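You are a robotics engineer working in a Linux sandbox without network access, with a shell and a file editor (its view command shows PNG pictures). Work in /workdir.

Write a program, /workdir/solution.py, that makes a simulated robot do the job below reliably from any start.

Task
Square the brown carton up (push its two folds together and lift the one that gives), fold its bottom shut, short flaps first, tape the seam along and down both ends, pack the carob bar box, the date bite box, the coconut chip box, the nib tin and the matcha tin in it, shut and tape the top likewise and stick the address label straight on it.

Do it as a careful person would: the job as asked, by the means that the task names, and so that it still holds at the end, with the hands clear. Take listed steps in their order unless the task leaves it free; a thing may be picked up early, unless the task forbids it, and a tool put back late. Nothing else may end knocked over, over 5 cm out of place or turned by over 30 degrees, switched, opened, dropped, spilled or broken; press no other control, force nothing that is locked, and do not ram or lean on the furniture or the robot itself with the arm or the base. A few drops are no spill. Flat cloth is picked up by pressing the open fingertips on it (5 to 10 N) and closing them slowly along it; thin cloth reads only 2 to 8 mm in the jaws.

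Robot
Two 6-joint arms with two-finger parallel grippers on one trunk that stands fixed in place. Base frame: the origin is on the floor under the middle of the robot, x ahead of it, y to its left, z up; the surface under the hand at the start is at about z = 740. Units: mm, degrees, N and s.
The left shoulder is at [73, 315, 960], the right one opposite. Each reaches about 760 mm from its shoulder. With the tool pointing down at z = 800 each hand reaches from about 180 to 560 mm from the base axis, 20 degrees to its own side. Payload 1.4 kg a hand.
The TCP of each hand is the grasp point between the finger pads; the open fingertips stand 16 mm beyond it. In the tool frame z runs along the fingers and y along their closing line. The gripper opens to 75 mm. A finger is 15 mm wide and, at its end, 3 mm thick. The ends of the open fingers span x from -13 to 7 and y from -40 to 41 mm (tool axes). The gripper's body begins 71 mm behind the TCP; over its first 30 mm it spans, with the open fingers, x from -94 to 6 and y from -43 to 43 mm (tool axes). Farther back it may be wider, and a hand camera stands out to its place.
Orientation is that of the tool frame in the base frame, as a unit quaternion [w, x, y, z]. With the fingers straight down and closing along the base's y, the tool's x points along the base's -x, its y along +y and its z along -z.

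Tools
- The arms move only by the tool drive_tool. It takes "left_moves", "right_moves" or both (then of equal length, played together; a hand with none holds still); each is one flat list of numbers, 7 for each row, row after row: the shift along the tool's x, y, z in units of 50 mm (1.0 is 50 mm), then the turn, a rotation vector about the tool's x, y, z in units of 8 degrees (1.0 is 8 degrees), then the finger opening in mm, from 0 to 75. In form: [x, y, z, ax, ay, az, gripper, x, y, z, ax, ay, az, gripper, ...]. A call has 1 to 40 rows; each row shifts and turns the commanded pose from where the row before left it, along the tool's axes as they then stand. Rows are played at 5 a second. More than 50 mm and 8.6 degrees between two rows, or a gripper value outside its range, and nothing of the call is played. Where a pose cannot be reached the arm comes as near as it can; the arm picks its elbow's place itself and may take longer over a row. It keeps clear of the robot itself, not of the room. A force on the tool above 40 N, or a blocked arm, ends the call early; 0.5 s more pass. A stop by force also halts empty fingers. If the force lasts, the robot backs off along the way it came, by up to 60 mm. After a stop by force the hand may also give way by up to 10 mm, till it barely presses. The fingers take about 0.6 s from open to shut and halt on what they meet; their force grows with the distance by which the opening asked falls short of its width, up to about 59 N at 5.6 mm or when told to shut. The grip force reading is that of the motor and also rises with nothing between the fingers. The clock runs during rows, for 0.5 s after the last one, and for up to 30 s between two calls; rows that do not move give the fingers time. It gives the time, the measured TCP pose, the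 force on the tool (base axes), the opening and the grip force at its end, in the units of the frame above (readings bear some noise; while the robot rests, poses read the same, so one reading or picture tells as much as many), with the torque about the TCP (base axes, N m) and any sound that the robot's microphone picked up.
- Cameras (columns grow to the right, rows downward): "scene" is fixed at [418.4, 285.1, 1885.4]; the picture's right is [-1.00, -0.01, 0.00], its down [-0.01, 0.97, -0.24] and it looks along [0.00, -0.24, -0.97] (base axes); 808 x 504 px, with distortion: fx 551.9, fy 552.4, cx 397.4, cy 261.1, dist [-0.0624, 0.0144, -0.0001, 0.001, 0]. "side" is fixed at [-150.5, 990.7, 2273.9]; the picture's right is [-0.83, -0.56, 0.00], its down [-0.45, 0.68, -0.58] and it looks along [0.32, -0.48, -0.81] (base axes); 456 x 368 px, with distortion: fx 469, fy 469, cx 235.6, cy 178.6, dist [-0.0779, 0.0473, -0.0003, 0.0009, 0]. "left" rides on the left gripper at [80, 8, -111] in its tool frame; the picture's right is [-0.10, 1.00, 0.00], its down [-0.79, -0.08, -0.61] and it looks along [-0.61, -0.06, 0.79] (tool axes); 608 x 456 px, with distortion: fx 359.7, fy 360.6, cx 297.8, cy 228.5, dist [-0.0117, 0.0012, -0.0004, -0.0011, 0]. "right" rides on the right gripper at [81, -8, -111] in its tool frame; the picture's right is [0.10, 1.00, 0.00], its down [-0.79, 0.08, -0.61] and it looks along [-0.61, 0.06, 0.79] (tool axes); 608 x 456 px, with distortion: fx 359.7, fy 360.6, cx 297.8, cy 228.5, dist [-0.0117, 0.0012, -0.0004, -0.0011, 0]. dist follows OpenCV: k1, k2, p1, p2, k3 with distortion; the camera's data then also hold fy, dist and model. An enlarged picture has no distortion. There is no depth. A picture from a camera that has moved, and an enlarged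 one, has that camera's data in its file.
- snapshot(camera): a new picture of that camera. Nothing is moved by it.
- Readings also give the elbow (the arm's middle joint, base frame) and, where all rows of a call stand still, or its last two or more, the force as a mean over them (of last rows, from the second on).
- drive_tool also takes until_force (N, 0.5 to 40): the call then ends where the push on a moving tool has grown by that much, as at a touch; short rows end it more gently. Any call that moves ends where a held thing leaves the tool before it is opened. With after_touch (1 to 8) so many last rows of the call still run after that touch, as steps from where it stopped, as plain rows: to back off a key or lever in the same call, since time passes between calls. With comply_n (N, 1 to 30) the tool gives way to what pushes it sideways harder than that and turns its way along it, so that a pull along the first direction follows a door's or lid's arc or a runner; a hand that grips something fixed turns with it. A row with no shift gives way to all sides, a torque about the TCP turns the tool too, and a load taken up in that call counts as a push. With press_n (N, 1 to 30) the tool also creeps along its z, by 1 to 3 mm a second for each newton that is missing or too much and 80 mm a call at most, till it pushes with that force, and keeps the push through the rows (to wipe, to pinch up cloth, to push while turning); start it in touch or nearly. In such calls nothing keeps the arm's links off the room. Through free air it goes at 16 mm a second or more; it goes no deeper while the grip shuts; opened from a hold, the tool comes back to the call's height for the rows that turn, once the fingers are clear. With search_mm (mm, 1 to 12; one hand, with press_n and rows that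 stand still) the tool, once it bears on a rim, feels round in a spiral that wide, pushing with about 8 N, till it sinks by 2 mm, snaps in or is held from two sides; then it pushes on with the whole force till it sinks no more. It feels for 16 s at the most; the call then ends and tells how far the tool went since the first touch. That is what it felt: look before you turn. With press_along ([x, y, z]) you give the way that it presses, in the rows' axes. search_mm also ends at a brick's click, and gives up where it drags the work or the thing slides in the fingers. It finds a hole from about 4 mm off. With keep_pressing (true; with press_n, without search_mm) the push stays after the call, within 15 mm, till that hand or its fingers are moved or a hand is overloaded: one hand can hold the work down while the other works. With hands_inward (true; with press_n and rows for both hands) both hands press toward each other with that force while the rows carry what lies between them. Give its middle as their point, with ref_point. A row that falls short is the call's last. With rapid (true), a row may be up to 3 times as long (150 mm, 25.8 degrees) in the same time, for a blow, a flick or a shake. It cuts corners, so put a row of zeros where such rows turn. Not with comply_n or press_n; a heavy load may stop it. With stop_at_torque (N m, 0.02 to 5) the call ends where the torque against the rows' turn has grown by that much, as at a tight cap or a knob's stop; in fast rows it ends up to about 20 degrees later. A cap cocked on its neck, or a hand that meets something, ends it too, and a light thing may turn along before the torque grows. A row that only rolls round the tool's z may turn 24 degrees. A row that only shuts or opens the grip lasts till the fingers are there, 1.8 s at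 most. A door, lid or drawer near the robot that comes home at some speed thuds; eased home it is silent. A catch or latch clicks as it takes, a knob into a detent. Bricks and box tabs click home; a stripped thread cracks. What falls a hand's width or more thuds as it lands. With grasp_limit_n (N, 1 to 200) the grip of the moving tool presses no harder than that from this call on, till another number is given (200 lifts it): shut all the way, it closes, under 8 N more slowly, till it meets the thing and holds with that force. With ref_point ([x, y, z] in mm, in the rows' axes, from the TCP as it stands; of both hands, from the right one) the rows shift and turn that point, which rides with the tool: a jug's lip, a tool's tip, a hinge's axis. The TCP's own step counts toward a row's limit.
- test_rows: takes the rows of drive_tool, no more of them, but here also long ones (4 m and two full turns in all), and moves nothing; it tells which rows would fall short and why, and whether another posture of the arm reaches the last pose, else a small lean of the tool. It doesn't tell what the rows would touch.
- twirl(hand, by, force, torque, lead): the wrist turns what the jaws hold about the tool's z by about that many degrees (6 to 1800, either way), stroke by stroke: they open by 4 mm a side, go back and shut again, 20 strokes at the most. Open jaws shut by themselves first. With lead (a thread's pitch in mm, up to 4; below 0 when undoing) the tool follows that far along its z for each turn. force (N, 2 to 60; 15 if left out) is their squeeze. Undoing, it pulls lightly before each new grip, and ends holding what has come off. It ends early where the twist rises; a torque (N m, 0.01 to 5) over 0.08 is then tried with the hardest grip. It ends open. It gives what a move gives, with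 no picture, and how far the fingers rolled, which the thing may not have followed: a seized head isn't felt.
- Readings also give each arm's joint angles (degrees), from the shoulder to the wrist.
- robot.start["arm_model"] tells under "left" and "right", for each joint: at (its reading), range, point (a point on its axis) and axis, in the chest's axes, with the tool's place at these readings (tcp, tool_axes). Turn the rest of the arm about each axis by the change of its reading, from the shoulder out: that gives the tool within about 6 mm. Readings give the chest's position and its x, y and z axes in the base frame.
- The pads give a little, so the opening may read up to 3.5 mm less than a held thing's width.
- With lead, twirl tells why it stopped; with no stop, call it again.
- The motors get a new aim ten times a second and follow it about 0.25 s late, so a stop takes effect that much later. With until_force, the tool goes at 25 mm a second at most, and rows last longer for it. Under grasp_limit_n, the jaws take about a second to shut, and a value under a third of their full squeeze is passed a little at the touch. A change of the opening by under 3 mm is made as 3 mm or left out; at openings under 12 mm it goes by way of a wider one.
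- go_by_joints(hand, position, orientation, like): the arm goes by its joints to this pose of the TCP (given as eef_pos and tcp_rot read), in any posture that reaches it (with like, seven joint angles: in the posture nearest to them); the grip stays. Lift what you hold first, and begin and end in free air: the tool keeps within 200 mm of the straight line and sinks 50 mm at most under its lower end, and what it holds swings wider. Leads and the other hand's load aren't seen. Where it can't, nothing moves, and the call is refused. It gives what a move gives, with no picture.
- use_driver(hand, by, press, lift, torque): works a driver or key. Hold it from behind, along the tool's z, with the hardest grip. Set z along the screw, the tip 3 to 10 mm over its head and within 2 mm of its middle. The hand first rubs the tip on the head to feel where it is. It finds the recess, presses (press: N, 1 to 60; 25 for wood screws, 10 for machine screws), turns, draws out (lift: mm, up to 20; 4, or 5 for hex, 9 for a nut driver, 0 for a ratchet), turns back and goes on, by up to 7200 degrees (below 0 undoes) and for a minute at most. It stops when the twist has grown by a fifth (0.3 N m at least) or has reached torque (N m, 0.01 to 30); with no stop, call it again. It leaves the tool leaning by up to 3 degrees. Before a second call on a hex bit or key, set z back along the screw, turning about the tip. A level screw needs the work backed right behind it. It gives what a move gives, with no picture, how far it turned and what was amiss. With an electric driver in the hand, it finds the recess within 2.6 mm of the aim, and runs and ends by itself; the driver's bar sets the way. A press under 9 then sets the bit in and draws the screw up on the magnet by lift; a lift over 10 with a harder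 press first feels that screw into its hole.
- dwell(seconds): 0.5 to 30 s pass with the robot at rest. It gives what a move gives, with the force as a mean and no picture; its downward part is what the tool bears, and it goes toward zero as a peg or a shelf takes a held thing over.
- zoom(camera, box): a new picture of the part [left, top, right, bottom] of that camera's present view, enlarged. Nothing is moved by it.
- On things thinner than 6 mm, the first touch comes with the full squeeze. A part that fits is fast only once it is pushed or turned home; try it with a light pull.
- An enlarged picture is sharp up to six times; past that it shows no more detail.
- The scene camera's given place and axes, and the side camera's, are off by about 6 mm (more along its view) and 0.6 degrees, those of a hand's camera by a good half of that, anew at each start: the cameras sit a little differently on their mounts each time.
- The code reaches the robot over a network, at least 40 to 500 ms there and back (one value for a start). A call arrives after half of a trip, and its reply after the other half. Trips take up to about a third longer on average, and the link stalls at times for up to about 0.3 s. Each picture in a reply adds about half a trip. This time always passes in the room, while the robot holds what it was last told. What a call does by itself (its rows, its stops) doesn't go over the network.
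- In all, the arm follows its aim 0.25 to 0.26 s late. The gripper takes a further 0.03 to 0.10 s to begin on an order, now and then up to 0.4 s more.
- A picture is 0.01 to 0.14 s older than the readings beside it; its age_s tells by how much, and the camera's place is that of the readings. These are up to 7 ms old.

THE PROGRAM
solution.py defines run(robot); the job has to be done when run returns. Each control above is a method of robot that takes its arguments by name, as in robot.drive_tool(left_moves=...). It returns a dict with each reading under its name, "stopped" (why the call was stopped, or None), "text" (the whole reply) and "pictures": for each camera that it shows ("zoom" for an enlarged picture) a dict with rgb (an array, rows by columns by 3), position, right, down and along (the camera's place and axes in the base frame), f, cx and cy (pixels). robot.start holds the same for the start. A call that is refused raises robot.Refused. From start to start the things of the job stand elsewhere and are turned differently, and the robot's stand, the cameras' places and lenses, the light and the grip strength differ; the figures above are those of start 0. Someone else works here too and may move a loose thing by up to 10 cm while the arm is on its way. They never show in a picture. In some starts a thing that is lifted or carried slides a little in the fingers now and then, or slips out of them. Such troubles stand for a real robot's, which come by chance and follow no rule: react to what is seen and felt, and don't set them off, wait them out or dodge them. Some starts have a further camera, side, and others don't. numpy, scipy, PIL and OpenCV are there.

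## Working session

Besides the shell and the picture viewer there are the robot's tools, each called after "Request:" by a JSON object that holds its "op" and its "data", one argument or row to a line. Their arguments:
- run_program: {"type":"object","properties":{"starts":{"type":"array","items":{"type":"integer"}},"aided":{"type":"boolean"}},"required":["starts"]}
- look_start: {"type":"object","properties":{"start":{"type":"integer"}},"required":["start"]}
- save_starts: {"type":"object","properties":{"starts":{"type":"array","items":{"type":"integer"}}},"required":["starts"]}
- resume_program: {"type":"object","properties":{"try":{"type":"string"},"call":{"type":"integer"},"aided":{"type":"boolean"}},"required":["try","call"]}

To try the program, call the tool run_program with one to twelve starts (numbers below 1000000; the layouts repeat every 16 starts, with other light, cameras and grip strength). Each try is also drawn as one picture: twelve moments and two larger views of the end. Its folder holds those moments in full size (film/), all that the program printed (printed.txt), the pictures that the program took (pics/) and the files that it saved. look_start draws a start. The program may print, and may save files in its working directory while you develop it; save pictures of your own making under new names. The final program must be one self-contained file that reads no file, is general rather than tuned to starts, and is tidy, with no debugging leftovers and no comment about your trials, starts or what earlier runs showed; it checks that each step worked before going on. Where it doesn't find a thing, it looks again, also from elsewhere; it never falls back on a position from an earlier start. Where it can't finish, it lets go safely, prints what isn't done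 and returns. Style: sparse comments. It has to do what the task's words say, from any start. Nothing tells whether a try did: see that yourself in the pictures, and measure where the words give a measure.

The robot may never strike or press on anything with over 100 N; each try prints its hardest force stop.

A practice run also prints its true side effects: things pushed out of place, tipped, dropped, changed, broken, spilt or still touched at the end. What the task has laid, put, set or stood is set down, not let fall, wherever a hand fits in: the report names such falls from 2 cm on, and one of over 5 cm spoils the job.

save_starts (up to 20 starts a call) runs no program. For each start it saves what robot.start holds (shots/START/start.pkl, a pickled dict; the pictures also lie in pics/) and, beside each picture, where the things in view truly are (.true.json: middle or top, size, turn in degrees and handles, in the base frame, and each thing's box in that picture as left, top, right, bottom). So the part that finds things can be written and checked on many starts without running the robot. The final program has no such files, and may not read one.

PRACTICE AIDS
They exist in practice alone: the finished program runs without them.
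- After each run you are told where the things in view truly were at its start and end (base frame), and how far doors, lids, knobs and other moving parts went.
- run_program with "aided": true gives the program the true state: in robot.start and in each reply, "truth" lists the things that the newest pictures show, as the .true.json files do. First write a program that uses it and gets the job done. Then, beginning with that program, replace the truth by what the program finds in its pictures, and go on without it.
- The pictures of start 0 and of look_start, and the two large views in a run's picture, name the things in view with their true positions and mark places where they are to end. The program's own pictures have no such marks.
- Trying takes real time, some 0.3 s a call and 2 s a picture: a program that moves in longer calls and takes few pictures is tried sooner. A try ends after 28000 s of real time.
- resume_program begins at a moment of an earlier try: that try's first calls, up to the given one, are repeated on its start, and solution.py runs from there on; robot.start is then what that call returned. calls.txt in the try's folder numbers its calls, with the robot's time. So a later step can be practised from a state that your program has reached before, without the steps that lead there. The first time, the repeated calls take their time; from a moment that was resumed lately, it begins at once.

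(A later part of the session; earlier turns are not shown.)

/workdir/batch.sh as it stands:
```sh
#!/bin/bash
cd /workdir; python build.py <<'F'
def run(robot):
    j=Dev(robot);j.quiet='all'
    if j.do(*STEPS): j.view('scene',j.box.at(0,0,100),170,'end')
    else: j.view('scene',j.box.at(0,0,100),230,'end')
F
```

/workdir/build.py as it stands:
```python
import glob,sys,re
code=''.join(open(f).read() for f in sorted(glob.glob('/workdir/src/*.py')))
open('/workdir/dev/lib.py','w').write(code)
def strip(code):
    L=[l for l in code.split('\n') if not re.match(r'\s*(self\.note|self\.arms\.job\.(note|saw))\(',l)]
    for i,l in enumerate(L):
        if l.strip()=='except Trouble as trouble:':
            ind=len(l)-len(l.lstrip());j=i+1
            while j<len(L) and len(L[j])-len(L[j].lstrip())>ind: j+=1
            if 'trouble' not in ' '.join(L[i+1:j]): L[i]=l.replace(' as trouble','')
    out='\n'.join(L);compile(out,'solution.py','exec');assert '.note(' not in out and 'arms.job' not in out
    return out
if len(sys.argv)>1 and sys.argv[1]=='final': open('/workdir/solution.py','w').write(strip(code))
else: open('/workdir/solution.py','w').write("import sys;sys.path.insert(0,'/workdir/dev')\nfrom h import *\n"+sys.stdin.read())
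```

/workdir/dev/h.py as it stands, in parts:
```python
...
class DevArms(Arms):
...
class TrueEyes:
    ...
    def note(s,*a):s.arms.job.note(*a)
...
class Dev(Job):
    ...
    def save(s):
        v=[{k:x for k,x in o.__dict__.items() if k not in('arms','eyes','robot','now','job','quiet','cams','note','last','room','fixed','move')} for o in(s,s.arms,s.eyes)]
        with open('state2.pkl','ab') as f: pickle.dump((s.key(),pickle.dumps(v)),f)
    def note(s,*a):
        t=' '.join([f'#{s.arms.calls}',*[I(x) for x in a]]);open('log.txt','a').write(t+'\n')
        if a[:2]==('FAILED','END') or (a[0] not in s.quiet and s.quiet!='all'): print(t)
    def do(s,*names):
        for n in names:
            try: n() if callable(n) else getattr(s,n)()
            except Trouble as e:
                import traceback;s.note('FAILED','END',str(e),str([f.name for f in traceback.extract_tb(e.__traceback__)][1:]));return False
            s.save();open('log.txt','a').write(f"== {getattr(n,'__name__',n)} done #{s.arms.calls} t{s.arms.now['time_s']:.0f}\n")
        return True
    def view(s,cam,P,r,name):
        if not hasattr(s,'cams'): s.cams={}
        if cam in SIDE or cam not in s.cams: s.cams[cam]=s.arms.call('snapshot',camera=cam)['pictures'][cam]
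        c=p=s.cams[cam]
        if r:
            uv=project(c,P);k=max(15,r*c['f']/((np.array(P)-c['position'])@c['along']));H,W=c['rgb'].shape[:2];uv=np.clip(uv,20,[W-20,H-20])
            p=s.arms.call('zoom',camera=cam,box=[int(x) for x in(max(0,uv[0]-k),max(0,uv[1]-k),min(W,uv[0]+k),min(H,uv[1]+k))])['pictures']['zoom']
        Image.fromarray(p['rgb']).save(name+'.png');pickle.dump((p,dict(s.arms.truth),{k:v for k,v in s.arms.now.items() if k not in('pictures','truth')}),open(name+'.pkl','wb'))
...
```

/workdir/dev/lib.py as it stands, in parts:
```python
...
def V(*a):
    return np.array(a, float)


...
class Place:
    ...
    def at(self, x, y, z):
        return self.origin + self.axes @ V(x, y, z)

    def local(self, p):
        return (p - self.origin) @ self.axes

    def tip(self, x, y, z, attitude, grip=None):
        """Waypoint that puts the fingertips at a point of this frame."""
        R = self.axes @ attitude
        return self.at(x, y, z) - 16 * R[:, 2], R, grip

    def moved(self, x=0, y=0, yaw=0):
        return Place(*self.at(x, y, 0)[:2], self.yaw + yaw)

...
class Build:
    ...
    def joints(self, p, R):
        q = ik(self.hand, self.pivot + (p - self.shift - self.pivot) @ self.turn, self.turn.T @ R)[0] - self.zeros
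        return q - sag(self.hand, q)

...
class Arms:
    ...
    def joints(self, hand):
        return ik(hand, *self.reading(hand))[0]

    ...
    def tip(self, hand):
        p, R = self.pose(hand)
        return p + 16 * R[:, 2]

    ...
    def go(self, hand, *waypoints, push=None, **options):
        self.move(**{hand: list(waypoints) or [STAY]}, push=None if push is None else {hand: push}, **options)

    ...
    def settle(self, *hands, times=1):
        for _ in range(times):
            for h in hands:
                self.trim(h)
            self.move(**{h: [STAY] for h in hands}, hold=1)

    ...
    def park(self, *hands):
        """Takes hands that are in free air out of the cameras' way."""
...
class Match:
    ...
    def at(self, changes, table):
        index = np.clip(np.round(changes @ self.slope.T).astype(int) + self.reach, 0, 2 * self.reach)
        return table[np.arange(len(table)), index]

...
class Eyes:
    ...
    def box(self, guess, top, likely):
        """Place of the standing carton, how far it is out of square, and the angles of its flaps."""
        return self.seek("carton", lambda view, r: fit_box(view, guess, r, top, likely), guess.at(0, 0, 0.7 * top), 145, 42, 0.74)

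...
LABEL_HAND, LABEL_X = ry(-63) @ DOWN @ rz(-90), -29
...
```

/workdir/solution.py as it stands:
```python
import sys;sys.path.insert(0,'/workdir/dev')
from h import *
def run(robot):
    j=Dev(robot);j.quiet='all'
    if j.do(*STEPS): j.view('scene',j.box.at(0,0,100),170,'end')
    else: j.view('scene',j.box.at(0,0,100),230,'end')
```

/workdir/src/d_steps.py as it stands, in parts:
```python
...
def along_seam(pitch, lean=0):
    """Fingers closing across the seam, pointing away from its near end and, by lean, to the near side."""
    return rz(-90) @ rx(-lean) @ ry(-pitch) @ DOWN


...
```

```bash
cd /workdir; sed -n 150,220p dev/h.py; sed -n 600,612p runs/162_start56/calls.txt; python build.py <<'E'
def run(robot):
    j=Dev(robot);j.quiet='all'
    j.do('stick_label','tray_back')
E
```

```text
        s.note('saw' if score>least else 'MISSED',what,cam or 'hand',p,*([] if p is found else found[1:]),'%.2f'%score,*err,*out)
        pickle.dump(dict(what=what,cam=cam,found=found,score=score,guess=guess,truth=T,top=s.top,off=s.off,rgb=cv2.imencode('.png',view.rgb)[1],open=np.packbits(view.open>0),
            view={k:getattr(view,k) for k in('position','axes','focal','centre','dist')}),open(f'saw_{a.calls:04d}_{what.split()[-1] if what!="flat carton" else "flat"}.pkl','wb'))
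    def look_round(s):
        import uuid;s.tag=uuid.uuid4().hex;pickle.dump((None,s.eyes.fixed),open('/workdir/rooms/%s.pkl'%s.tag,'wb'));super().look_round()
    def __setattr__(s,k,v):
        s.__dict__[k]=v
        if k=='room' and v is not None: pickle.dump((v,s.eyes.fixed),open('/workdir/rooms/%s.pkl'%s.tag,'wb'))
    def state(s,name,cam=None,r=230,z=150):
        a=s.arms;n=a.calls
        if cam: s.view(cam,s.box.at(0,0,z),r,name)
        for c in s.eyes.fixed:
            if c!=cam: a.call('snapshot',camera=c)
        T={k:t for k,t in a.truth.items() if t['seen']>n};e=TrueEyes(a);e.snap=lambda *x:T;c,yaw,R=e.fit(False);end='bottom' if R[2,2]<0.5 else 'top'
        w=[T[k]['now'] for k in('left wall','right wall') if k in T]+[180-T[k]['now'] for k in('back wall',) if k in T]
        print(name,f'#{n}',I(c+s.off-V(0,0,740)),I(yaw),'up',I(R[:,2]*100),'wall',I(w[:1]),' '.join(k[0]+I(T[k]['now']) if k in T else '-' for k in [f'{n} {end} flap' for n in('back','front','left','right')]))
    def trace(s,every=1,cam=None,**kw):
        a=s.arms;old=a.move;k=[0]
        def move(*x,**y):
            old(*x,**y);k[0]+=1
            if k[0]%every==0: s.state('t%02d'%k[0],cam,**kw)
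        a.move=move
    def key(s): n=s.arms.now;return np.r_[n['time_s'],n['left_eef_pos'],n['right_eef_pos']]
    def save(s):
        v=[{k:x for k,x in o.__dict__.items() if k not in('arms','eyes','robot','now','job','quiet','cams','note','last','room','fixed','move')} for o in(s,s.arms,s.eyes)]
        with open('state2.pkl','ab') as f: pickle.dump((s.key(),pickle.dumps(v)),f)
    def note(s,*a):
        t=' '.join([f'#{s.arms.calls}',*[I(x) for x in a]]);open('log.txt','a').write(t+'\n')
        if a[:2]==('FAILED','END') or (a[0] not in s.quiet and s.quiet!='all'): print(t)
    def do(s,*names):
        for n in names:
            try: n() if callable(n) else getattr(s,n)()
            except Trouble as e:
                import traceback;s.note('FAILED','END',str(e),str([f.name for f in traceback.extract_tb(e.__traceback__)][1:]));return False
            s.save();open('log.txt','a').write(f"== {getattr(n,'__name__',n)} done #{s.arms.calls} t{s.arms.now['time_s']:.0f}\n")
        return True
    def view(s,cam,P,r,name):
        if not hasattr(s,'cams'): s.cams={}
        if cam in SIDE or cam not in s.cams: s.cams[cam]=s.arms.call('snapshot',camera=cam)['pictures'][cam]
        c=p=s.cams[cam]
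        if r:
            uv=project(c,P);k=max(15,r*c['f']/((np.array(P)-c['position'])@c['along']));H,W=c['rgb'].shape[:2];uv=np.clip(uv,20,[W-20,H-20])
            p=s.arms.call('zoom',camera=cam,box=[int(x) for x in(max(0,uv[0]-k),max(0,uv[1]-k),min(W,uv[0]+k),min(H,uv[1]+k))])['pictures']['zoom']
        Image.fromarray(p['rgb']).save(name+'.png');pickle.dump((p,dict(s.arms.truth),{k:v for k,v in s.arms.now.items() if k not in('pictures','truth')}),open(name+'.pkl','wb'))
    def test(s,hand,w):
        a=s.arms;p,R=links(hand,a.build[hand].joints(*w[:2]))[4:];p0,R0=a.sent[hand]
        t=a.call('test_rows',**{hand+'_moves':np.r_[R0.T@(p-p0)/50,rotvec(R0.T@R)/8,w[2] or 70].tolist()})['text']
        return t
    def ends(s):
        """turns the finished carton so that the hands' cameras see both ends"""
        a=s.arms;s.view('scene',s.box.at(0,0,100),150,'end');b=s.box;g=Place(400,-20,10)
        c=b.at(0,-55,0);R=rz(-50)@ry(-12)@DOWN
        def w(t,z): return c+rz(b.yaw-t)@V(-88,145,z)-16*R[:,2],R,0
        a.go('left',w(-10,170),by_joints=True);a.go('left',w(-10,45),speed=12);a.go('left',*[w(t,45) for t in range(0,56,5)],speed=8)
        a.go('left',w(45,45),w(45,170),speed=12);a.park();g=Place(*(c+rz(b.yaw-52)@V(0,55,0))[:2],b.yaw-52)
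        for h,k in SIDE.items():
            R=rz(g.yaw-k*65)@ry(-28)@DOWN;p=g.at(0,113*k,50)-R@(V(80,8*k,-111)+250*V(-.39,0,.92))
            a.go(h,(p,R,75),by_joints=True,hold=3);s.view(h,None,0,'end_'+h);a.park(h)
600 1130.9 s drive_tool
601 1132.2 s drive_tool
602 1134.8 s drive_tool
603 1135.5 s go_by_joints
604 1135.6 s zoom
605 1137.7 s zoom
606 1139.7 s zoom
607 1145.5 s drive_tool
608 1147.6 s drive_tool
609 1148.6 s drive_tool
610 1149.5 s drive_tool
611 1149.6 s snapshot
612 1151.3 s drive_tool
```

Request:
{"op": "resume_program", "data": {
  "try": "162_start56",
  "call": 605,
  "aided": true
}}

```text
start 56: the program ran to its end; ended at 1245 s after 50 calls; force stops 0; side effects: none; picture: runs/163_start56/film.png
truly, at the start (base frame, mm): brown carton middle [444.0, -37.0, 742.0], turned -101.0 degrees; carob bar box middle [327.0, 254.0, 764.0], turned -85.0 degrees; brown carton inside top [400.0, -28.0, 818.0], turned -101.0 degrees; date bite box middle [407.0, 261.0, 766.0], turned -85.0 degrees; coconut chip box middle [482.0, 267.0, 766.0], turned -85.0 degrees; nib tin middle [549.0, 318.0, 767.0], turned -85.0 degrees; matcha tin middle [557.0, 229.0, 767.0], turned -85.0 degrees; address label middle [740.0, -357.0, 815.0], turned -85.0 degrees; snack board middle [437.0, 263.0, 744.0], turned -85.0 degrees; brown carton front bottom flap middle [356.0, -20.0, 742.0], turned to 0.0 degrees (shut 90.0, open 0.0); brown carton back bottom flap middle [329.0, -168.0, 751.0], turned to 0.0 degrees (shut 90.0, open 0.0); brown carton left bottom flap middle [366.0, 14.0, 748.0], turned to 0.0 degrees (shut 90.0, open 0.0); brown carton back wall middle [416.0, -184.0, 751.0], turned to 178.0 degrees (shut 90.0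, open 0.0); brown carton left wall middle [450.0, -2.0, 748.0], turned to 2.0 degrees (shut 90.0, open 0.0); brown carton front top flap middle [531.0, -53.0, 742.0], turned to 0.0 degrees (shut 90.0, open 0.0); brown carton left top flap middle [533.0, -18.0, 748.0], turned to 0.0 degrees (shut 90.0, open 0.0)
truly, at the end (base frame, mm): brown carton middle [407.0, -97.0, 792.0], turned 150.0 degrees; carob bar box middle [484.0, -13.0, 763.0], turned -29.0 degrees; brown carton inside top [445.0, -30.0, 748.0], turned 150.0 degrees; date bite box middle [448.0, -74.0, 764.0], turned -29.0 degrees; coconut chip box middle [445.0, -75.0, 800.0], turned -28.0 degrees; nib tin middle [506.0, -23.0, 799.0], turned -114.0 degrees; matcha tin middle [454.0, 2.0, 796.0], turned -107.0 degrees; address label middle [433.0, -52.0, 845.0], turned -120.0 degrees; snack board middle [437.0, 263.0, 744.0], turned -85.0 degrees; red tape gun middle [494.0, -421.0, 777.0], turned 29.0 degrees; tape gun board middle [495.0, -414.0, 744.0], turned -70.0 degrees; brown carton right top flap middle [380.0, 10.0, 839.0], turned to 89.9 degrees (shut 90.0, open 0.0); brown carton right wall middle [346.0, 28.0, 792.0], turned to 87.5 degrees (shut 90.0, open 0.0); brown carton back top flap middle [459.0, 6.0, 843.0], turned to 90.2 degrees (shut 90.0, open 0.0); brown carton back wall middle [479.0, 39.0, 792.0], turned to 92.5 degrees (shut 90.0, open 0.0); brown carton front top flap middle [426.0, -64.0, 843.0], turned to 90.2 degrees (shut 90.0, open 0.0)
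truly, parts that move: brown carton front bottom flap turns from 90 (shut) to 0 (open) degrees: 0 at the start, -8 to 90.3 on the way, 90 at the end; brown carton back bottom flap turns from 90 (shut) to 0 (open) degrees: 0 at the start, -30.1 to 90.3 on the way, 90 at the end; brown carton left bottom flap turns from 90 (shut) to 0 (open) degrees: 0 at the start, 0 to 106 on the way, 89.7 at the end; brown carton back wall turns from 90 (shut) to 0 (open) degrees: 178 at the start, 45 to 178 on the way, 92.5 at the end; brown carton left wall turns from 90 (shut) to 0 (open) degrees: 2 at the start, 2 to 135 on the way, 87.5 at the end; brown carton front top flap turns from 90 (shut) to 0 (open) degrees: 0 at the start, -0.5 to 90.3 on the way, 90.2 at the end; brown carton left top flap turns from 90 (shut) to 0 (open) degrees: 0 at the start, -3.7 to 100.8 on the way, 89.9 at the end; brown carton back top flap turns from 90 (shut) to 0 (open) degrees: 0 at the start, -1.8 to 90.3 on the way, 90.2 at the end
resumed at 606 err 1.12
```

```bash
cd /workdir; cat runs/163_start56/log.txt; grep -n "along_seam(32)\|def below" -A1 src/*.py; python build.py <<'E'
def run(robot):
    j=Dev(robot);j.quiet='all'
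    a=j.arms;old=a.call
    def call(c,**k):
        r=old(c,**k)
        if c=='drive_tool': j.note('f',V(*r['left_wrist_force']),j.box.local(a.tip('left')),a.joints('left'))
        return r
    a.call=call
    j.do('press_label')
    j.lab('lab')
E
```

```text
#607 saw address label scene 740,-351,5 0.83 err -3,1,0
#612 saw below right 738,-369,-17 0.28 err -2,-18,-22
#612 FAILED peel_label it is not where it was
#618 saw address label scene 740,-351,5 0.83 err -3,1,0
#623 saw below right 738,-369,-17 0.28 err -2,-18,-22
#631 MISSED address label scene 762,-327,5 0.19 err 314,-271,35
#655 saw shut carton scene 446,-24,59 0 0.83
#656 saw address label scene 436,-48,-31 0.97 err -1,-2,-1
#656 label -26,-4,0 0
== stick_label done #656 t1244
== tray_back done #656 t1244
src/c2_eyes.py:420:    def below(self, hand, see, guess, least, mm=80, degrees=360):
src/c2_eyes.py-421-        """Where a hand that is about to take a thing sees it. Missed twice in one place, it is only hard to see from there."""
--
src/d_steps.py:944:        arms, place, A = self.arms, self.box.moved(x=LABEL_X), along_seam(32)
src/d_steps.py-945-        arms.go("left", place.tip(0, 0, self.top + 70, A, 54), by_joints=True, hold=0)
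```

Request:
{"op": "resume_program", "data": {
  "try": "162_start50",
  "call": 696,
  "aided": true
}}

```text
start 50: the program crashed; ended at 1538 s after 0 calls; force stops 0; side effects: none; picture: runs/164_start50/film.png
truly, at the start (base frame, mm): brown carton middle [495.0, 58.0, 742.0], turned -95.0 degrees; carob bar box middle [374.0, 361.0, 764.0], turned -92.0 degrees; brown carton inside top [450.0, 61.0, 818.0], turned -95.0 degrees; date bite box middle [454.0, 359.0, 766.0], turned -92.0 degrees; coconut chip box middle [529.0, 357.0, 766.0], turned -92.0 degrees; nib tin middle [602.0, 400.0, 767.0], turned -92.0 degrees; matcha tin middle [600.0, 310.0, 767.0], turned -92.0 degrees; address label middle [763.0, -272.0, 815.0], turned -81.0 degrees; brown carton back bottom flap middle [394.0, -85.0, 751.0], turned to 0.0 degrees (shut 90.0, open 0.0); brown carton right bottom flap middle [395.0, -120.0, 744.0], turned to -0.0 degrees (shut 90.0, open 0.0); brown carton front bottom flap middle [406.0, 65.0, 742.0], turned to 0.0 degrees (shut 90.0, open 0.0); brown carton left bottom flap middle [413.0, 99.0, 748.0], turned to 0.0 degrees (shut 90.0, open 0.0); brown carton back wall middle [483.0, -92.0, 751.0], turned to 178.0 degrees (shut 90.0, open 0.0); brown carton left wall middle [498.0, 93.0, 748.0], turned to 2.0 degrees (shut 90.0, open 0.0); brown carton back top flap middle [571.0, -99.0, 751.0], turned to 0.0 degrees (shut 90.0, open 0.0); brown carton front top flap middle [583.0, 50.0, 742.0], turned to 0.0 degrees (shut 90.0, open 0.0)
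truly, at the end (base frame, mm): brown carton middle [406.0, -113.0, 792.0], turned 149.0 degrees; carob bar box middle [488.0, -35.0, 763.0], turned 150.0 degrees; brown carton inside top [446.0, -48.0, 748.0], turned 149.0 degrees; date bite box middle [452.0, -94.0, 765.0], turned 148.0 degrees; coconut chip box middle [451.0, -92.0, 801.0], turned -33.0 degrees; nib tin middle [510.0, -47.0, 799.0], turned -134.0 degrees; matcha tin middle [460.0, -16.0, 796.0], turned -125.0 degrees; address label middle [433.0, -75.0, 846.0], turned -121.0 degrees; snack board middle [484.0, 358.0, 744.0], turned -92.0 degrees; red tape gun middle [513.0, -349.0, 777.0], turned -13.0 degrees; tape gun board middle [516.0, -342.0, 744.0], turned -112.0 degrees; brown carton front top flap middle [426.0, -81.0, 843.0], turned to 90.2 degrees (shut 90.0, open 0.0)
truly, parts that move: brown carton back bottom flap turns from 90 (shut) to 0 (open) degrees: 0 at the start, -33.5 to 90.3 on the way, 90 at the end; brown carton right bottom flap turns from 90 (shut) to 0 (open) degrees: -0 at the start, -0 to 101.4 on the way, 89.7 at the end; brown carton front bottom flap turns from 90 (shut) to 0 (open) degrees: 0 at the start, -10.1 to 90.3 on the way, 90 at the end; brown carton left bottom flap turns from 90 (shut) to 0 (open) degrees: 0 at the start, 0 to 105.9 on the way, 89.7 at the end; brown carton back wall turns from 90 (shut) to 0 (open) degrees: 178 at the start, 45 to 178 on the way, 91 at the end; brown carton left wall turns from 90 (shut) to 0 (open) degrees: 2 at the start, 2 to 135 on the way, 89 at the end; brown carton back top flap turns from 90 (shut) to 0 (open) degrees: 0 at the start, -1.1 to 90.3 on the way, 90.3 at the end; brown carton front top flap turns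 from 90 (shut) to 0 (open) degrees: 0 at the start, -4.1 to 90.3 on the way, 90.2 at the end
resumed at 696 err 1.0
Traceback (most recent call last):
  File "solution.py", line 11, in run
    j.do('press_label')
    ~~~~^^^^^^^^^^^^^^^
  File "/workdir/dev/h.py", line 181, in do
    try: n() if callable(n) else getattr(s,n)()
                                 ~~~~~~~~~~~~^^
  File "/workdir/dev/lib.py", line 2067, in press_label
    arms.go("left", place.tip(0, 0, self.top + 70, A, 54), by_joints=True, hold=0)
    ~~~~~~~^^^^^^^^^^^^^^^^^^^^^^^^^^^^^^^^^^^^^^^^^^^^^^^^^^^^^^^^^^^^^^^^^^^^^^^
  File "/workdir/dev/lib.py", line 339, in go
    self.move(**{hand: list(waypoints) or [STAY]}, push=None if push is None else {hand: push}, **options)
    ~~~~~~~~~^^^^^^^^^^^^^^^^^^^^^^^^^^^^^^^^^^^^^^^^^^^^^^^^^^^^^^^^^^^^^^^^^^^^^^^^^^^^^^^^^^^^^^^^^^^^^
  File "/workdir/dev/h.py", line 43, in move
    s.job.save();super().move(left,right,**kw);s.job.save()
    ~~~~~~~~~~^^
  File "/workdir/dev/h.py", line 175, in save
    with open('state2.pkl','ab') as f: pickle.dump((s.key(),pickle.dumps(v)),f)
                                                            ~~~~~~~~~~~~^^^
AttributeError: Can't get local object 'run.<locals>.call'
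```

```bash
cd /workdir; python build.py <<'E'
def run(robot):
    j=Dev(robot);j.quiet='all'
    a=j.arms;old=DevArms.call
    def call(s,c,**k):
        r=old(s,c,**k)
        if c=='drive_tool': j.note('f',V(*r['left_wrist_force']),j.box.local(a.tip('left')),a.joints('left'))
        return r
    DevArms.call=call
    j.do('press_label')
    j.lab('lab')
    b=j.box;A=along_seam(32);pl=b.moved(x=LABEL_X)
    a.go("left", pl.tip(0, 0, j.top + 70, A, 54), by_joints=True, hold=0)
    a.go("left", pl.tip(0, 0, j.top + 25, A), speed=15);a.settle('left')
    for y in (0,-44,44):
        a.go('left',pl.tip(0,y,j.top+20,A),speed=14);a.go('left',pl.tip(0,y,j.top-20,A),speed=14,hold=3);a.go('left',pl.tip(0,y,j.top+20,A),speed=14)
    a.go("left", pl.tip(0, 44, j.top + 70, A), hold=0);a.park()
E
```

```text
(no output)
```

Request:
{"op": "resume_program", "data": {
  "try": "162_start50",
  "call": 696,
  "aided": true
}}

```text
start 50: the program crashed; ended at 1577 s after 12 calls; force stops 0; side effects: none; picture: runs/165_start50/film.png
truly, at the start (base frame, mm): brown carton middle [495.0, 58.0, 742.0], turned -95.0 degrees; carob bar box middle [374.0, 361.0, 764.0], turned -92.0 degrees; brown carton inside top [450.0, 61.0, 818.0], turned -95.0 degrees; date bite box middle [454.0, 359.0, 766.0], turned -92.0 degrees; coconut chip box middle [529.0, 357.0, 766.0], turned -92.0 degrees; nib tin middle [602.0, 400.0, 767.0], turned -92.0 degrees; matcha tin middle [600.0, 310.0, 767.0], turned -92.0 degrees; address label middle [763.0, -272.0, 815.0], turned -81.0 degrees; brown carton back bottom flap middle [394.0, -85.0, 751.0], turned to 0.0 degrees (shut 90.0, open 0.0); brown carton right bottom flap middle [395.0, -120.0, 744.0],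 turned to -0.0 degrees (shut 90.0, open 0.0); brown carton front bottom flap middle [406.0, 65.0, 742.0], turned to 0.0 degrees (shut 90.0, open 0.0); brown carton left bottom flap middle [413.0, 99.0, 748.0], turned to 0.0 degrees (shut 90.0, open 0.0); brown carton back wall middle [483.0, -92.0, 751.0], turned to 178.0 degrees (shut 90.0, open 0.0); brown carton left wall middle [498.0, 93.0, 748.0], turned to 2.0 degrees (shut 90.0, open 0.0); brown carton back top flap middle [571.0, -99.0, 751.0], turned to 0.0 degrees (shut 90.0, open 0.0); brown carton front top flap middle [583.0, 50.0, 742.0], turned to 0.0 degrees (shut 90.0, open 0.0)
truly, at the end (base frame, mm): brown carton middle [407.0, -114.0, 792.0], turned 149.0 degrees; address label middle [434.0, -75.0, 845.0], turned -121.0 degrees; snack board middle [484.0, 358.0, 744.0], turned -92.0 degrees; red tape gun middle [513.0, -349.0, 777.0], turned -13.0 degrees; tape gun board middle [516.0, -342.0, 744.0], turned -112.0 degrees; brown carton front top flap middle [427.0, -81.0, 843.0], turned to 90.2 degrees (shut 90.0, open 0.0)
truly, parts that move: brown carton back bottom flap turns from 90 (shut) to 0 (open) degrees: 0 at the start, 0 to 0 on the way, 0 at the end; brown carton right bottom flap turns from 90 (shut) to 0 (open) degrees: -0 at the start, -0 to -0 on the way, -0 at the end; brown carton front bottom flap turns from 90 (shut) to 0 (open) degrees: 0 at the start, 0 to 0 on the way, 0 at the end; brown carton left bottom flap turns from 90 (shut) to 0 (open) degrees: 0 at the start, 0 to 0 on the way, 0 at the end; brown carton back wall turns from 90 (shut) to 0 (open) degrees: 178 at the start, 91 to 178 on the way, 91 at the end; brown carton left wall turns from 90 (shut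) to 0 (open) degrees: 2 at the start, 2 to 89 on the way, 89 at the end; brown carton back top flap turns from 90 (shut) to 0 (open) degrees: 0 at the start, 0 to 90.3 on the way, 90.2 at the end; brown carton front top flap turns from 90 (shut) to 0 (open) degrees: 0 at the start, 0 to 90.2 on the way, 90.2 at the end
resumed at 696 err 1.0
Traceback (most recent call last):
  File "solution.py", line 12, in run
    j.lab('lab')
    ~~~~~^^^^^^^
  File "/workdir/dev/h.py", line 132, in lab
    a=s.arms;s.view('side',s.box.at(-33,10,130),100,n);s.eyes.snap('scene');t=a.truth['address label']
                                                       ^^^^^^^^^^^
AttributeError: 'Eyes' object has no attribute 'snap'
```

```bash
cd /workdir; cat runs/165_start50/log.txt
```

```text
#697 f -6,7,-3 -30,4,171 46,36,72,41,94,13
#698 f 1,0,2 -30,2,128 46,38,79,31,95,13
#699 f -1,1,2 -30,2,128 46,38,79,31,95,13
#700 f 6,-5,0 -26,31,125 47,31,91,25,95,14
#701 f 0,0,-4 -26,44,124 47,29,94,25,95,14
#702 f -1,3,-1 -25,23,111 46,34,91,23,95,13
#703 f 0,0,-4 -25,43,125 47,29,94,25,95,14
#704 f 0,1,-2 -26,36,182 47,26,87,33,95,14
#705 f 2,0,3 295,376,262 -25,-12,105,70,89,4
== press_label done #706 t1576
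```

```bash
cd /workdir; python build.py <<'E'
def run(robot):
    j=Dev(robot);j.quiet='all'
    a=j.arms;old=DevArms.call
    def call(s,c,**k):
        r=old(s,c,**k)
        if c=='drive_tool': j.note('f',V(*r['left_wrist_force']),j.box.local(a.tip('left')),a.joints('left'))
        return r
    DevArms.call=call
    b=j.box;A=along_seam(32);pl=b.moved(x=LABEL_X)
    a.go("left", pl.tip(0, 0, j.top + 70, A, 54), by_joints=True, hold=0)
    a.go("left", pl.tip(0, 0, j.top + 25, A), speed=15);a.settle('left')
    for y in (0,-44,44):
        a.go('left',pl.tip(0,y,j.top+20,A),speed=14);a.go('left',pl.tip(0,y,j.top-20,A),speed=14,hold=0);a.go('left',hold=2)
        j.view('side',pl.at(0,y,j.top),70,'dab%d'%y)
        a.go('left',pl.tip(0,y,j.top+20,A),speed=14)
    a.go("left", pl.tip(0, 44, j.top + 70, A), hold=0);a.park()
E
```

```text
(no output)
```

Request:
{"op": "resume_program", "data": {
  "try": "162_start50",
  "call": 696,
  "aided": true
}}

```text
start 50: the program ran to its end; ended at 1575 s after 23 calls; force stops 0; side effects: none; picture: runs/166_start50/film.png
truly, at the start (base frame, mm): brown carton middle [495.0, 58.0, 742.0], turned -95.0 degrees; carob bar box middle [374.0, 361.0, 764.0], turned -92.0 degrees; brown carton inside top [450.0, 61.0, 818.0], turned -95.0 degrees; date bite box middle [454.0, 359.0, 766.0], turned -92.0 degrees; coconut chip box middle [529.0, 357.0, 766.0], turned -92.0 degrees; nib tin middle [602.0, 400.0, 767.0], turned -92.0 degrees; matcha tin middle [600.0, 310.0, 767.0], turned -92.0 degrees; address label middle [763.0, -272.0, 815.0], turned -81.0 degrees; brown carton back bottom flap middle [394.0, -85.0, 751.0], turned to 0.0 degrees (shut 90.0, open 0.0); brown carton right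 bottom flap middle [395.0, -120.0, 744.0], turned to -0.0 degrees (shut 90.0, open 0.0); brown carton front bottom flap middle [406.0, 65.0, 742.0], turned to 0.0 degrees (shut 90.0, open 0.0); brown carton left bottom flap middle [413.0, 99.0, 748.0], turned to 0.0 degrees (shut 90.0, open 0.0); brown carton back wall middle [483.0, -92.0, 751.0], turned to 178.0 degrees (shut 90.0, open 0.0); brown carton left wall middle [498.0, 93.0, 748.0], turned to 2.0 degrees (shut 90.0, open 0.0); brown carton back top flap middle [571.0, -99.0, 751.0], turned to 0.0 degrees (shut 90.0, open 0.0); brown carton front top flap middle [583.0, 50.0, 742.0], turned to 0.0 degrees (shut 90.0, open 0.0)
truly, at the end (base frame, mm): brown carton middle [407.0, -113.0, 792.0], turned 149.0 degrees; address label middle [433.0, -75.0, 845.0], turned -121.0 degrees; snack board middle [484.0, 358.0, 744.0], turned -92.0 degrees; red tape gun middle [513.0, -349.0, 777.0], turned -13.0 degrees; tape gun board middle [516.0, -342.0, 744.0], turned -112.0 degrees; brown carton front top flap middle [426.0, -81.0, 843.0], turned to 90.2 degrees (shut 90.0, open 0.0)
truly, parts that move: brown carton back bottom flap turns from 90 (shut) to 0 (open) degrees: 0 at the start, 0 to 0 on the way, 0 at the end; brown carton right bottom flap turns from 90 (shut) to 0 (open) degrees: -0 at the start, -0 to -0 on the way, -0 at the end; brown carton front bottom flap turns from 90 (shut) to 0 (open) degrees: 0 at the start, 0 to 0 on the way, 0 at the end; brown carton left bottom flap turns from 90 (shut) to 0 (open) degrees: 0 at the start, 0 to 0 on the way, 0 at the end; brown carton back wall turns from 90 (shut) to 0 (open) degrees: 178 at the start, 91 to 178 on the way, 91 at the end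; brown carton left wall turns from 90 (shut) to 0 (open) degrees: 2 at the start, 2 to 89 on the way, 89 at the end; brown carton back top flap turns from 90 (shut) to 0 (open) degrees: 0 at the start, 0 to 90.3 on the way, 90.2 at the end; brown carton front top flap turns from 90 (shut) to 0 (open) degrees: 0 at the start, 0 to 90.2 on the way, 90.2 at the end
resumed at 696 err 0.0
```

```bash
cd /workdir; cat runs/166_start50/log.txt; python - <<'E'
from PIL import Image
ims=[Image.open(f'runs/166_start50/dab{y}.png').resize((380,380)) for y in (0,-44,44)]
o=Image.new('RGB',(1140,380))
for i,m in enumerate(ims):o.paste(m,(380*i,0))
o.save('/tmp/o.png')
E
```

```text
#697 f -6,7,-3 -29,4,172 46,36,72,41,94,13
#698 f 0,0,2 -29,1,130 46,38,79,31,95,13
#699 f 2,-1,3 -29,1,127 46,38,79,31,95,13
#700 f 1,-1,2 -30,1,125 46,38,80,30,95,13
#701 f -2,1,14 -30,1,109 46,39,83,26,95,13
#702 f -1,1,13 -29,0,109 46,39,83,26,95,13
#705 f 0,0,-4 -29,0,125 46,38,80,30,95,13
#706 f -8,8,-1 -30,-44,126 45,49,61,38,94,12
#707 f 0,-2,14 -30,-42,109 45,49,66,33,94,11
#708 f -2,0,10 -30,-46,109 45,49,66,32,94,11
#710 f -4,2,-2 -29,-45,131 45,48,61,38,93,11
#711 f 6,-6,-1 -26,45,123 47,29,95,24,95,14
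#712 f -2,2,15 -26,44,109 47,30,97,21,95,14
#713 f -2,2,15 -26,44,109 47,30,97,20,95,14
#715 f 0,-1,-3 -25,45,124 47,29,95,24,95,14
#716 f 1,0,-2 -28,35,182 47,26,87,33,95,14
#717 f 3,0,2 294,377,263 -25,-12,105,71,90,4
```

View /tmp/o.png

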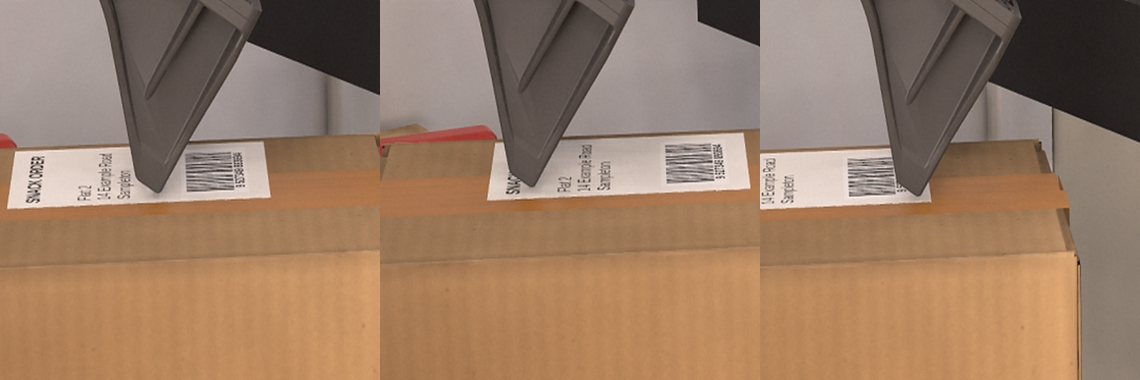

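```bash
cd /workdir; grep -H "left the tool" runs/*/log.txt | grep FAILED | cut -c1-150 | tail -30; echo; grep -h FAILED runs/1[3-6]*/log.txt | sed -E 's/^#[0-9]+ //; s/[0-9]+/N/g' | cut -c1-100 | sort | uniq -c | sort -rn | head -30; ./batch.sh
```

```text
runs/123_start5/log.txt:#150 FAILED crease_far stopped in row 6 (left hand): the held thing left the tool; the commanded pose is now the 
runs/123_start6/log.txt:#344 FAILED carry stopped in row 8 (left hand): the held thing left the tool; the commanded pose is now the 
runs/132_start42/log.txt:#342 FAILED carry stopped in row 4 (left hand): the held thing left the tool; the commanded pose is now the 
runs/132_start45/log.txt:#503 FAILED lift_gun stopped in row 4 (right hand): the held thing left the tool; the commanded pose is now the
runs/132_start47/log.txt:#225 FAILED crease_far stopped in row 5 (left hand): the held thing left the tool; the commanded pose is now the 
runs/162_start58/log.txt:#359 FAILED carry stopped in row 4 (left hand): the held thing left the tool; the commanded pose is now the 
runs/162_start63/log.txt:#245 FAILED crease_far stopped in row 6 (left hand): the held thing left the tool; the commanded pose is now the 

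     10 FAILED raise_fold the fold did not rise
      6 FAILED lift_gun stopped in row N (right hand): the arm was blocked; the commanded pose is now the me
      6 FAILED carry the nib tin did not go in
      5 FAILED raise_fold stopped in row N (left hand): the force on the tool passed its limit at N N (the r
      4 FAILED peel_label the label is not where it was
      4 FAILED grasp_gun the right hand cannot reach there
      4 FAILED drag the left hand cannot reach there
      4 FAILED carry it is not where it was
      3 FAILED END a board would not move ['tray_back', 'move_board']
      2 FAILED shove a pose was out of reach
      2 FAILED crease_far stopped in row N (left hand): the held thing left the tool; the commanded pose is 
      2 FAILED carry stopped in row N (left hand): the held thing left the tool; the commanded pose is now t
      2 FAILED END a board would not move ['survey', 'clear_the_middle', 'move_board']
      1 FAILED run_tape the tape did not tear off
      1 FAILED raise_fold a finger slipped over the fold
      1 FAILED peel_label it is not where it was
      1 FAILED lift_gun stopped in row N (right hand): the held thing left the tool; the commanded pose is n
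      1 FAILED leave_seam stopped in row N (right hand): the arm was blocked; the commanded pose is now the 
      1 FAILED END the tape gun would not go back ['gun_back']
      1 FAILED END the tape gun lies out of reach ['tape', 'take_gun', 'handy_place']
      1 FAILED END the tape gun could not be picked up ['tape', 'take_gun']
      1 FAILED END the shut carton was not found ['tray_back', 'taped', 'seek']
      1 FAILED END the nib tin was not found ['survey', 'clear_the_middle', 'see_goods', 'good', 'seek']
      1 FAILED END the label would not come off the feeder ['stick_label', 'take_label']
      1 FAILED END the flat carton would not slide into place ['square', 'lay_out']
      1 FAILED END the flat carton would not come out ['survey', 'draw_out']
      1 FAILED END the flaps would not stay folded ['fold_flaps']
      1 FAILED END the date bite box was not found ['survey', 'clear_the_middle', 'see_goods', 'good', 'seek
      1 FAILED END the carton would not move into place ['fold_flaps', 'place']
      1 FAILED END stopped in row N (left hand): the force on the tool passed its limit at N N (the readings
```

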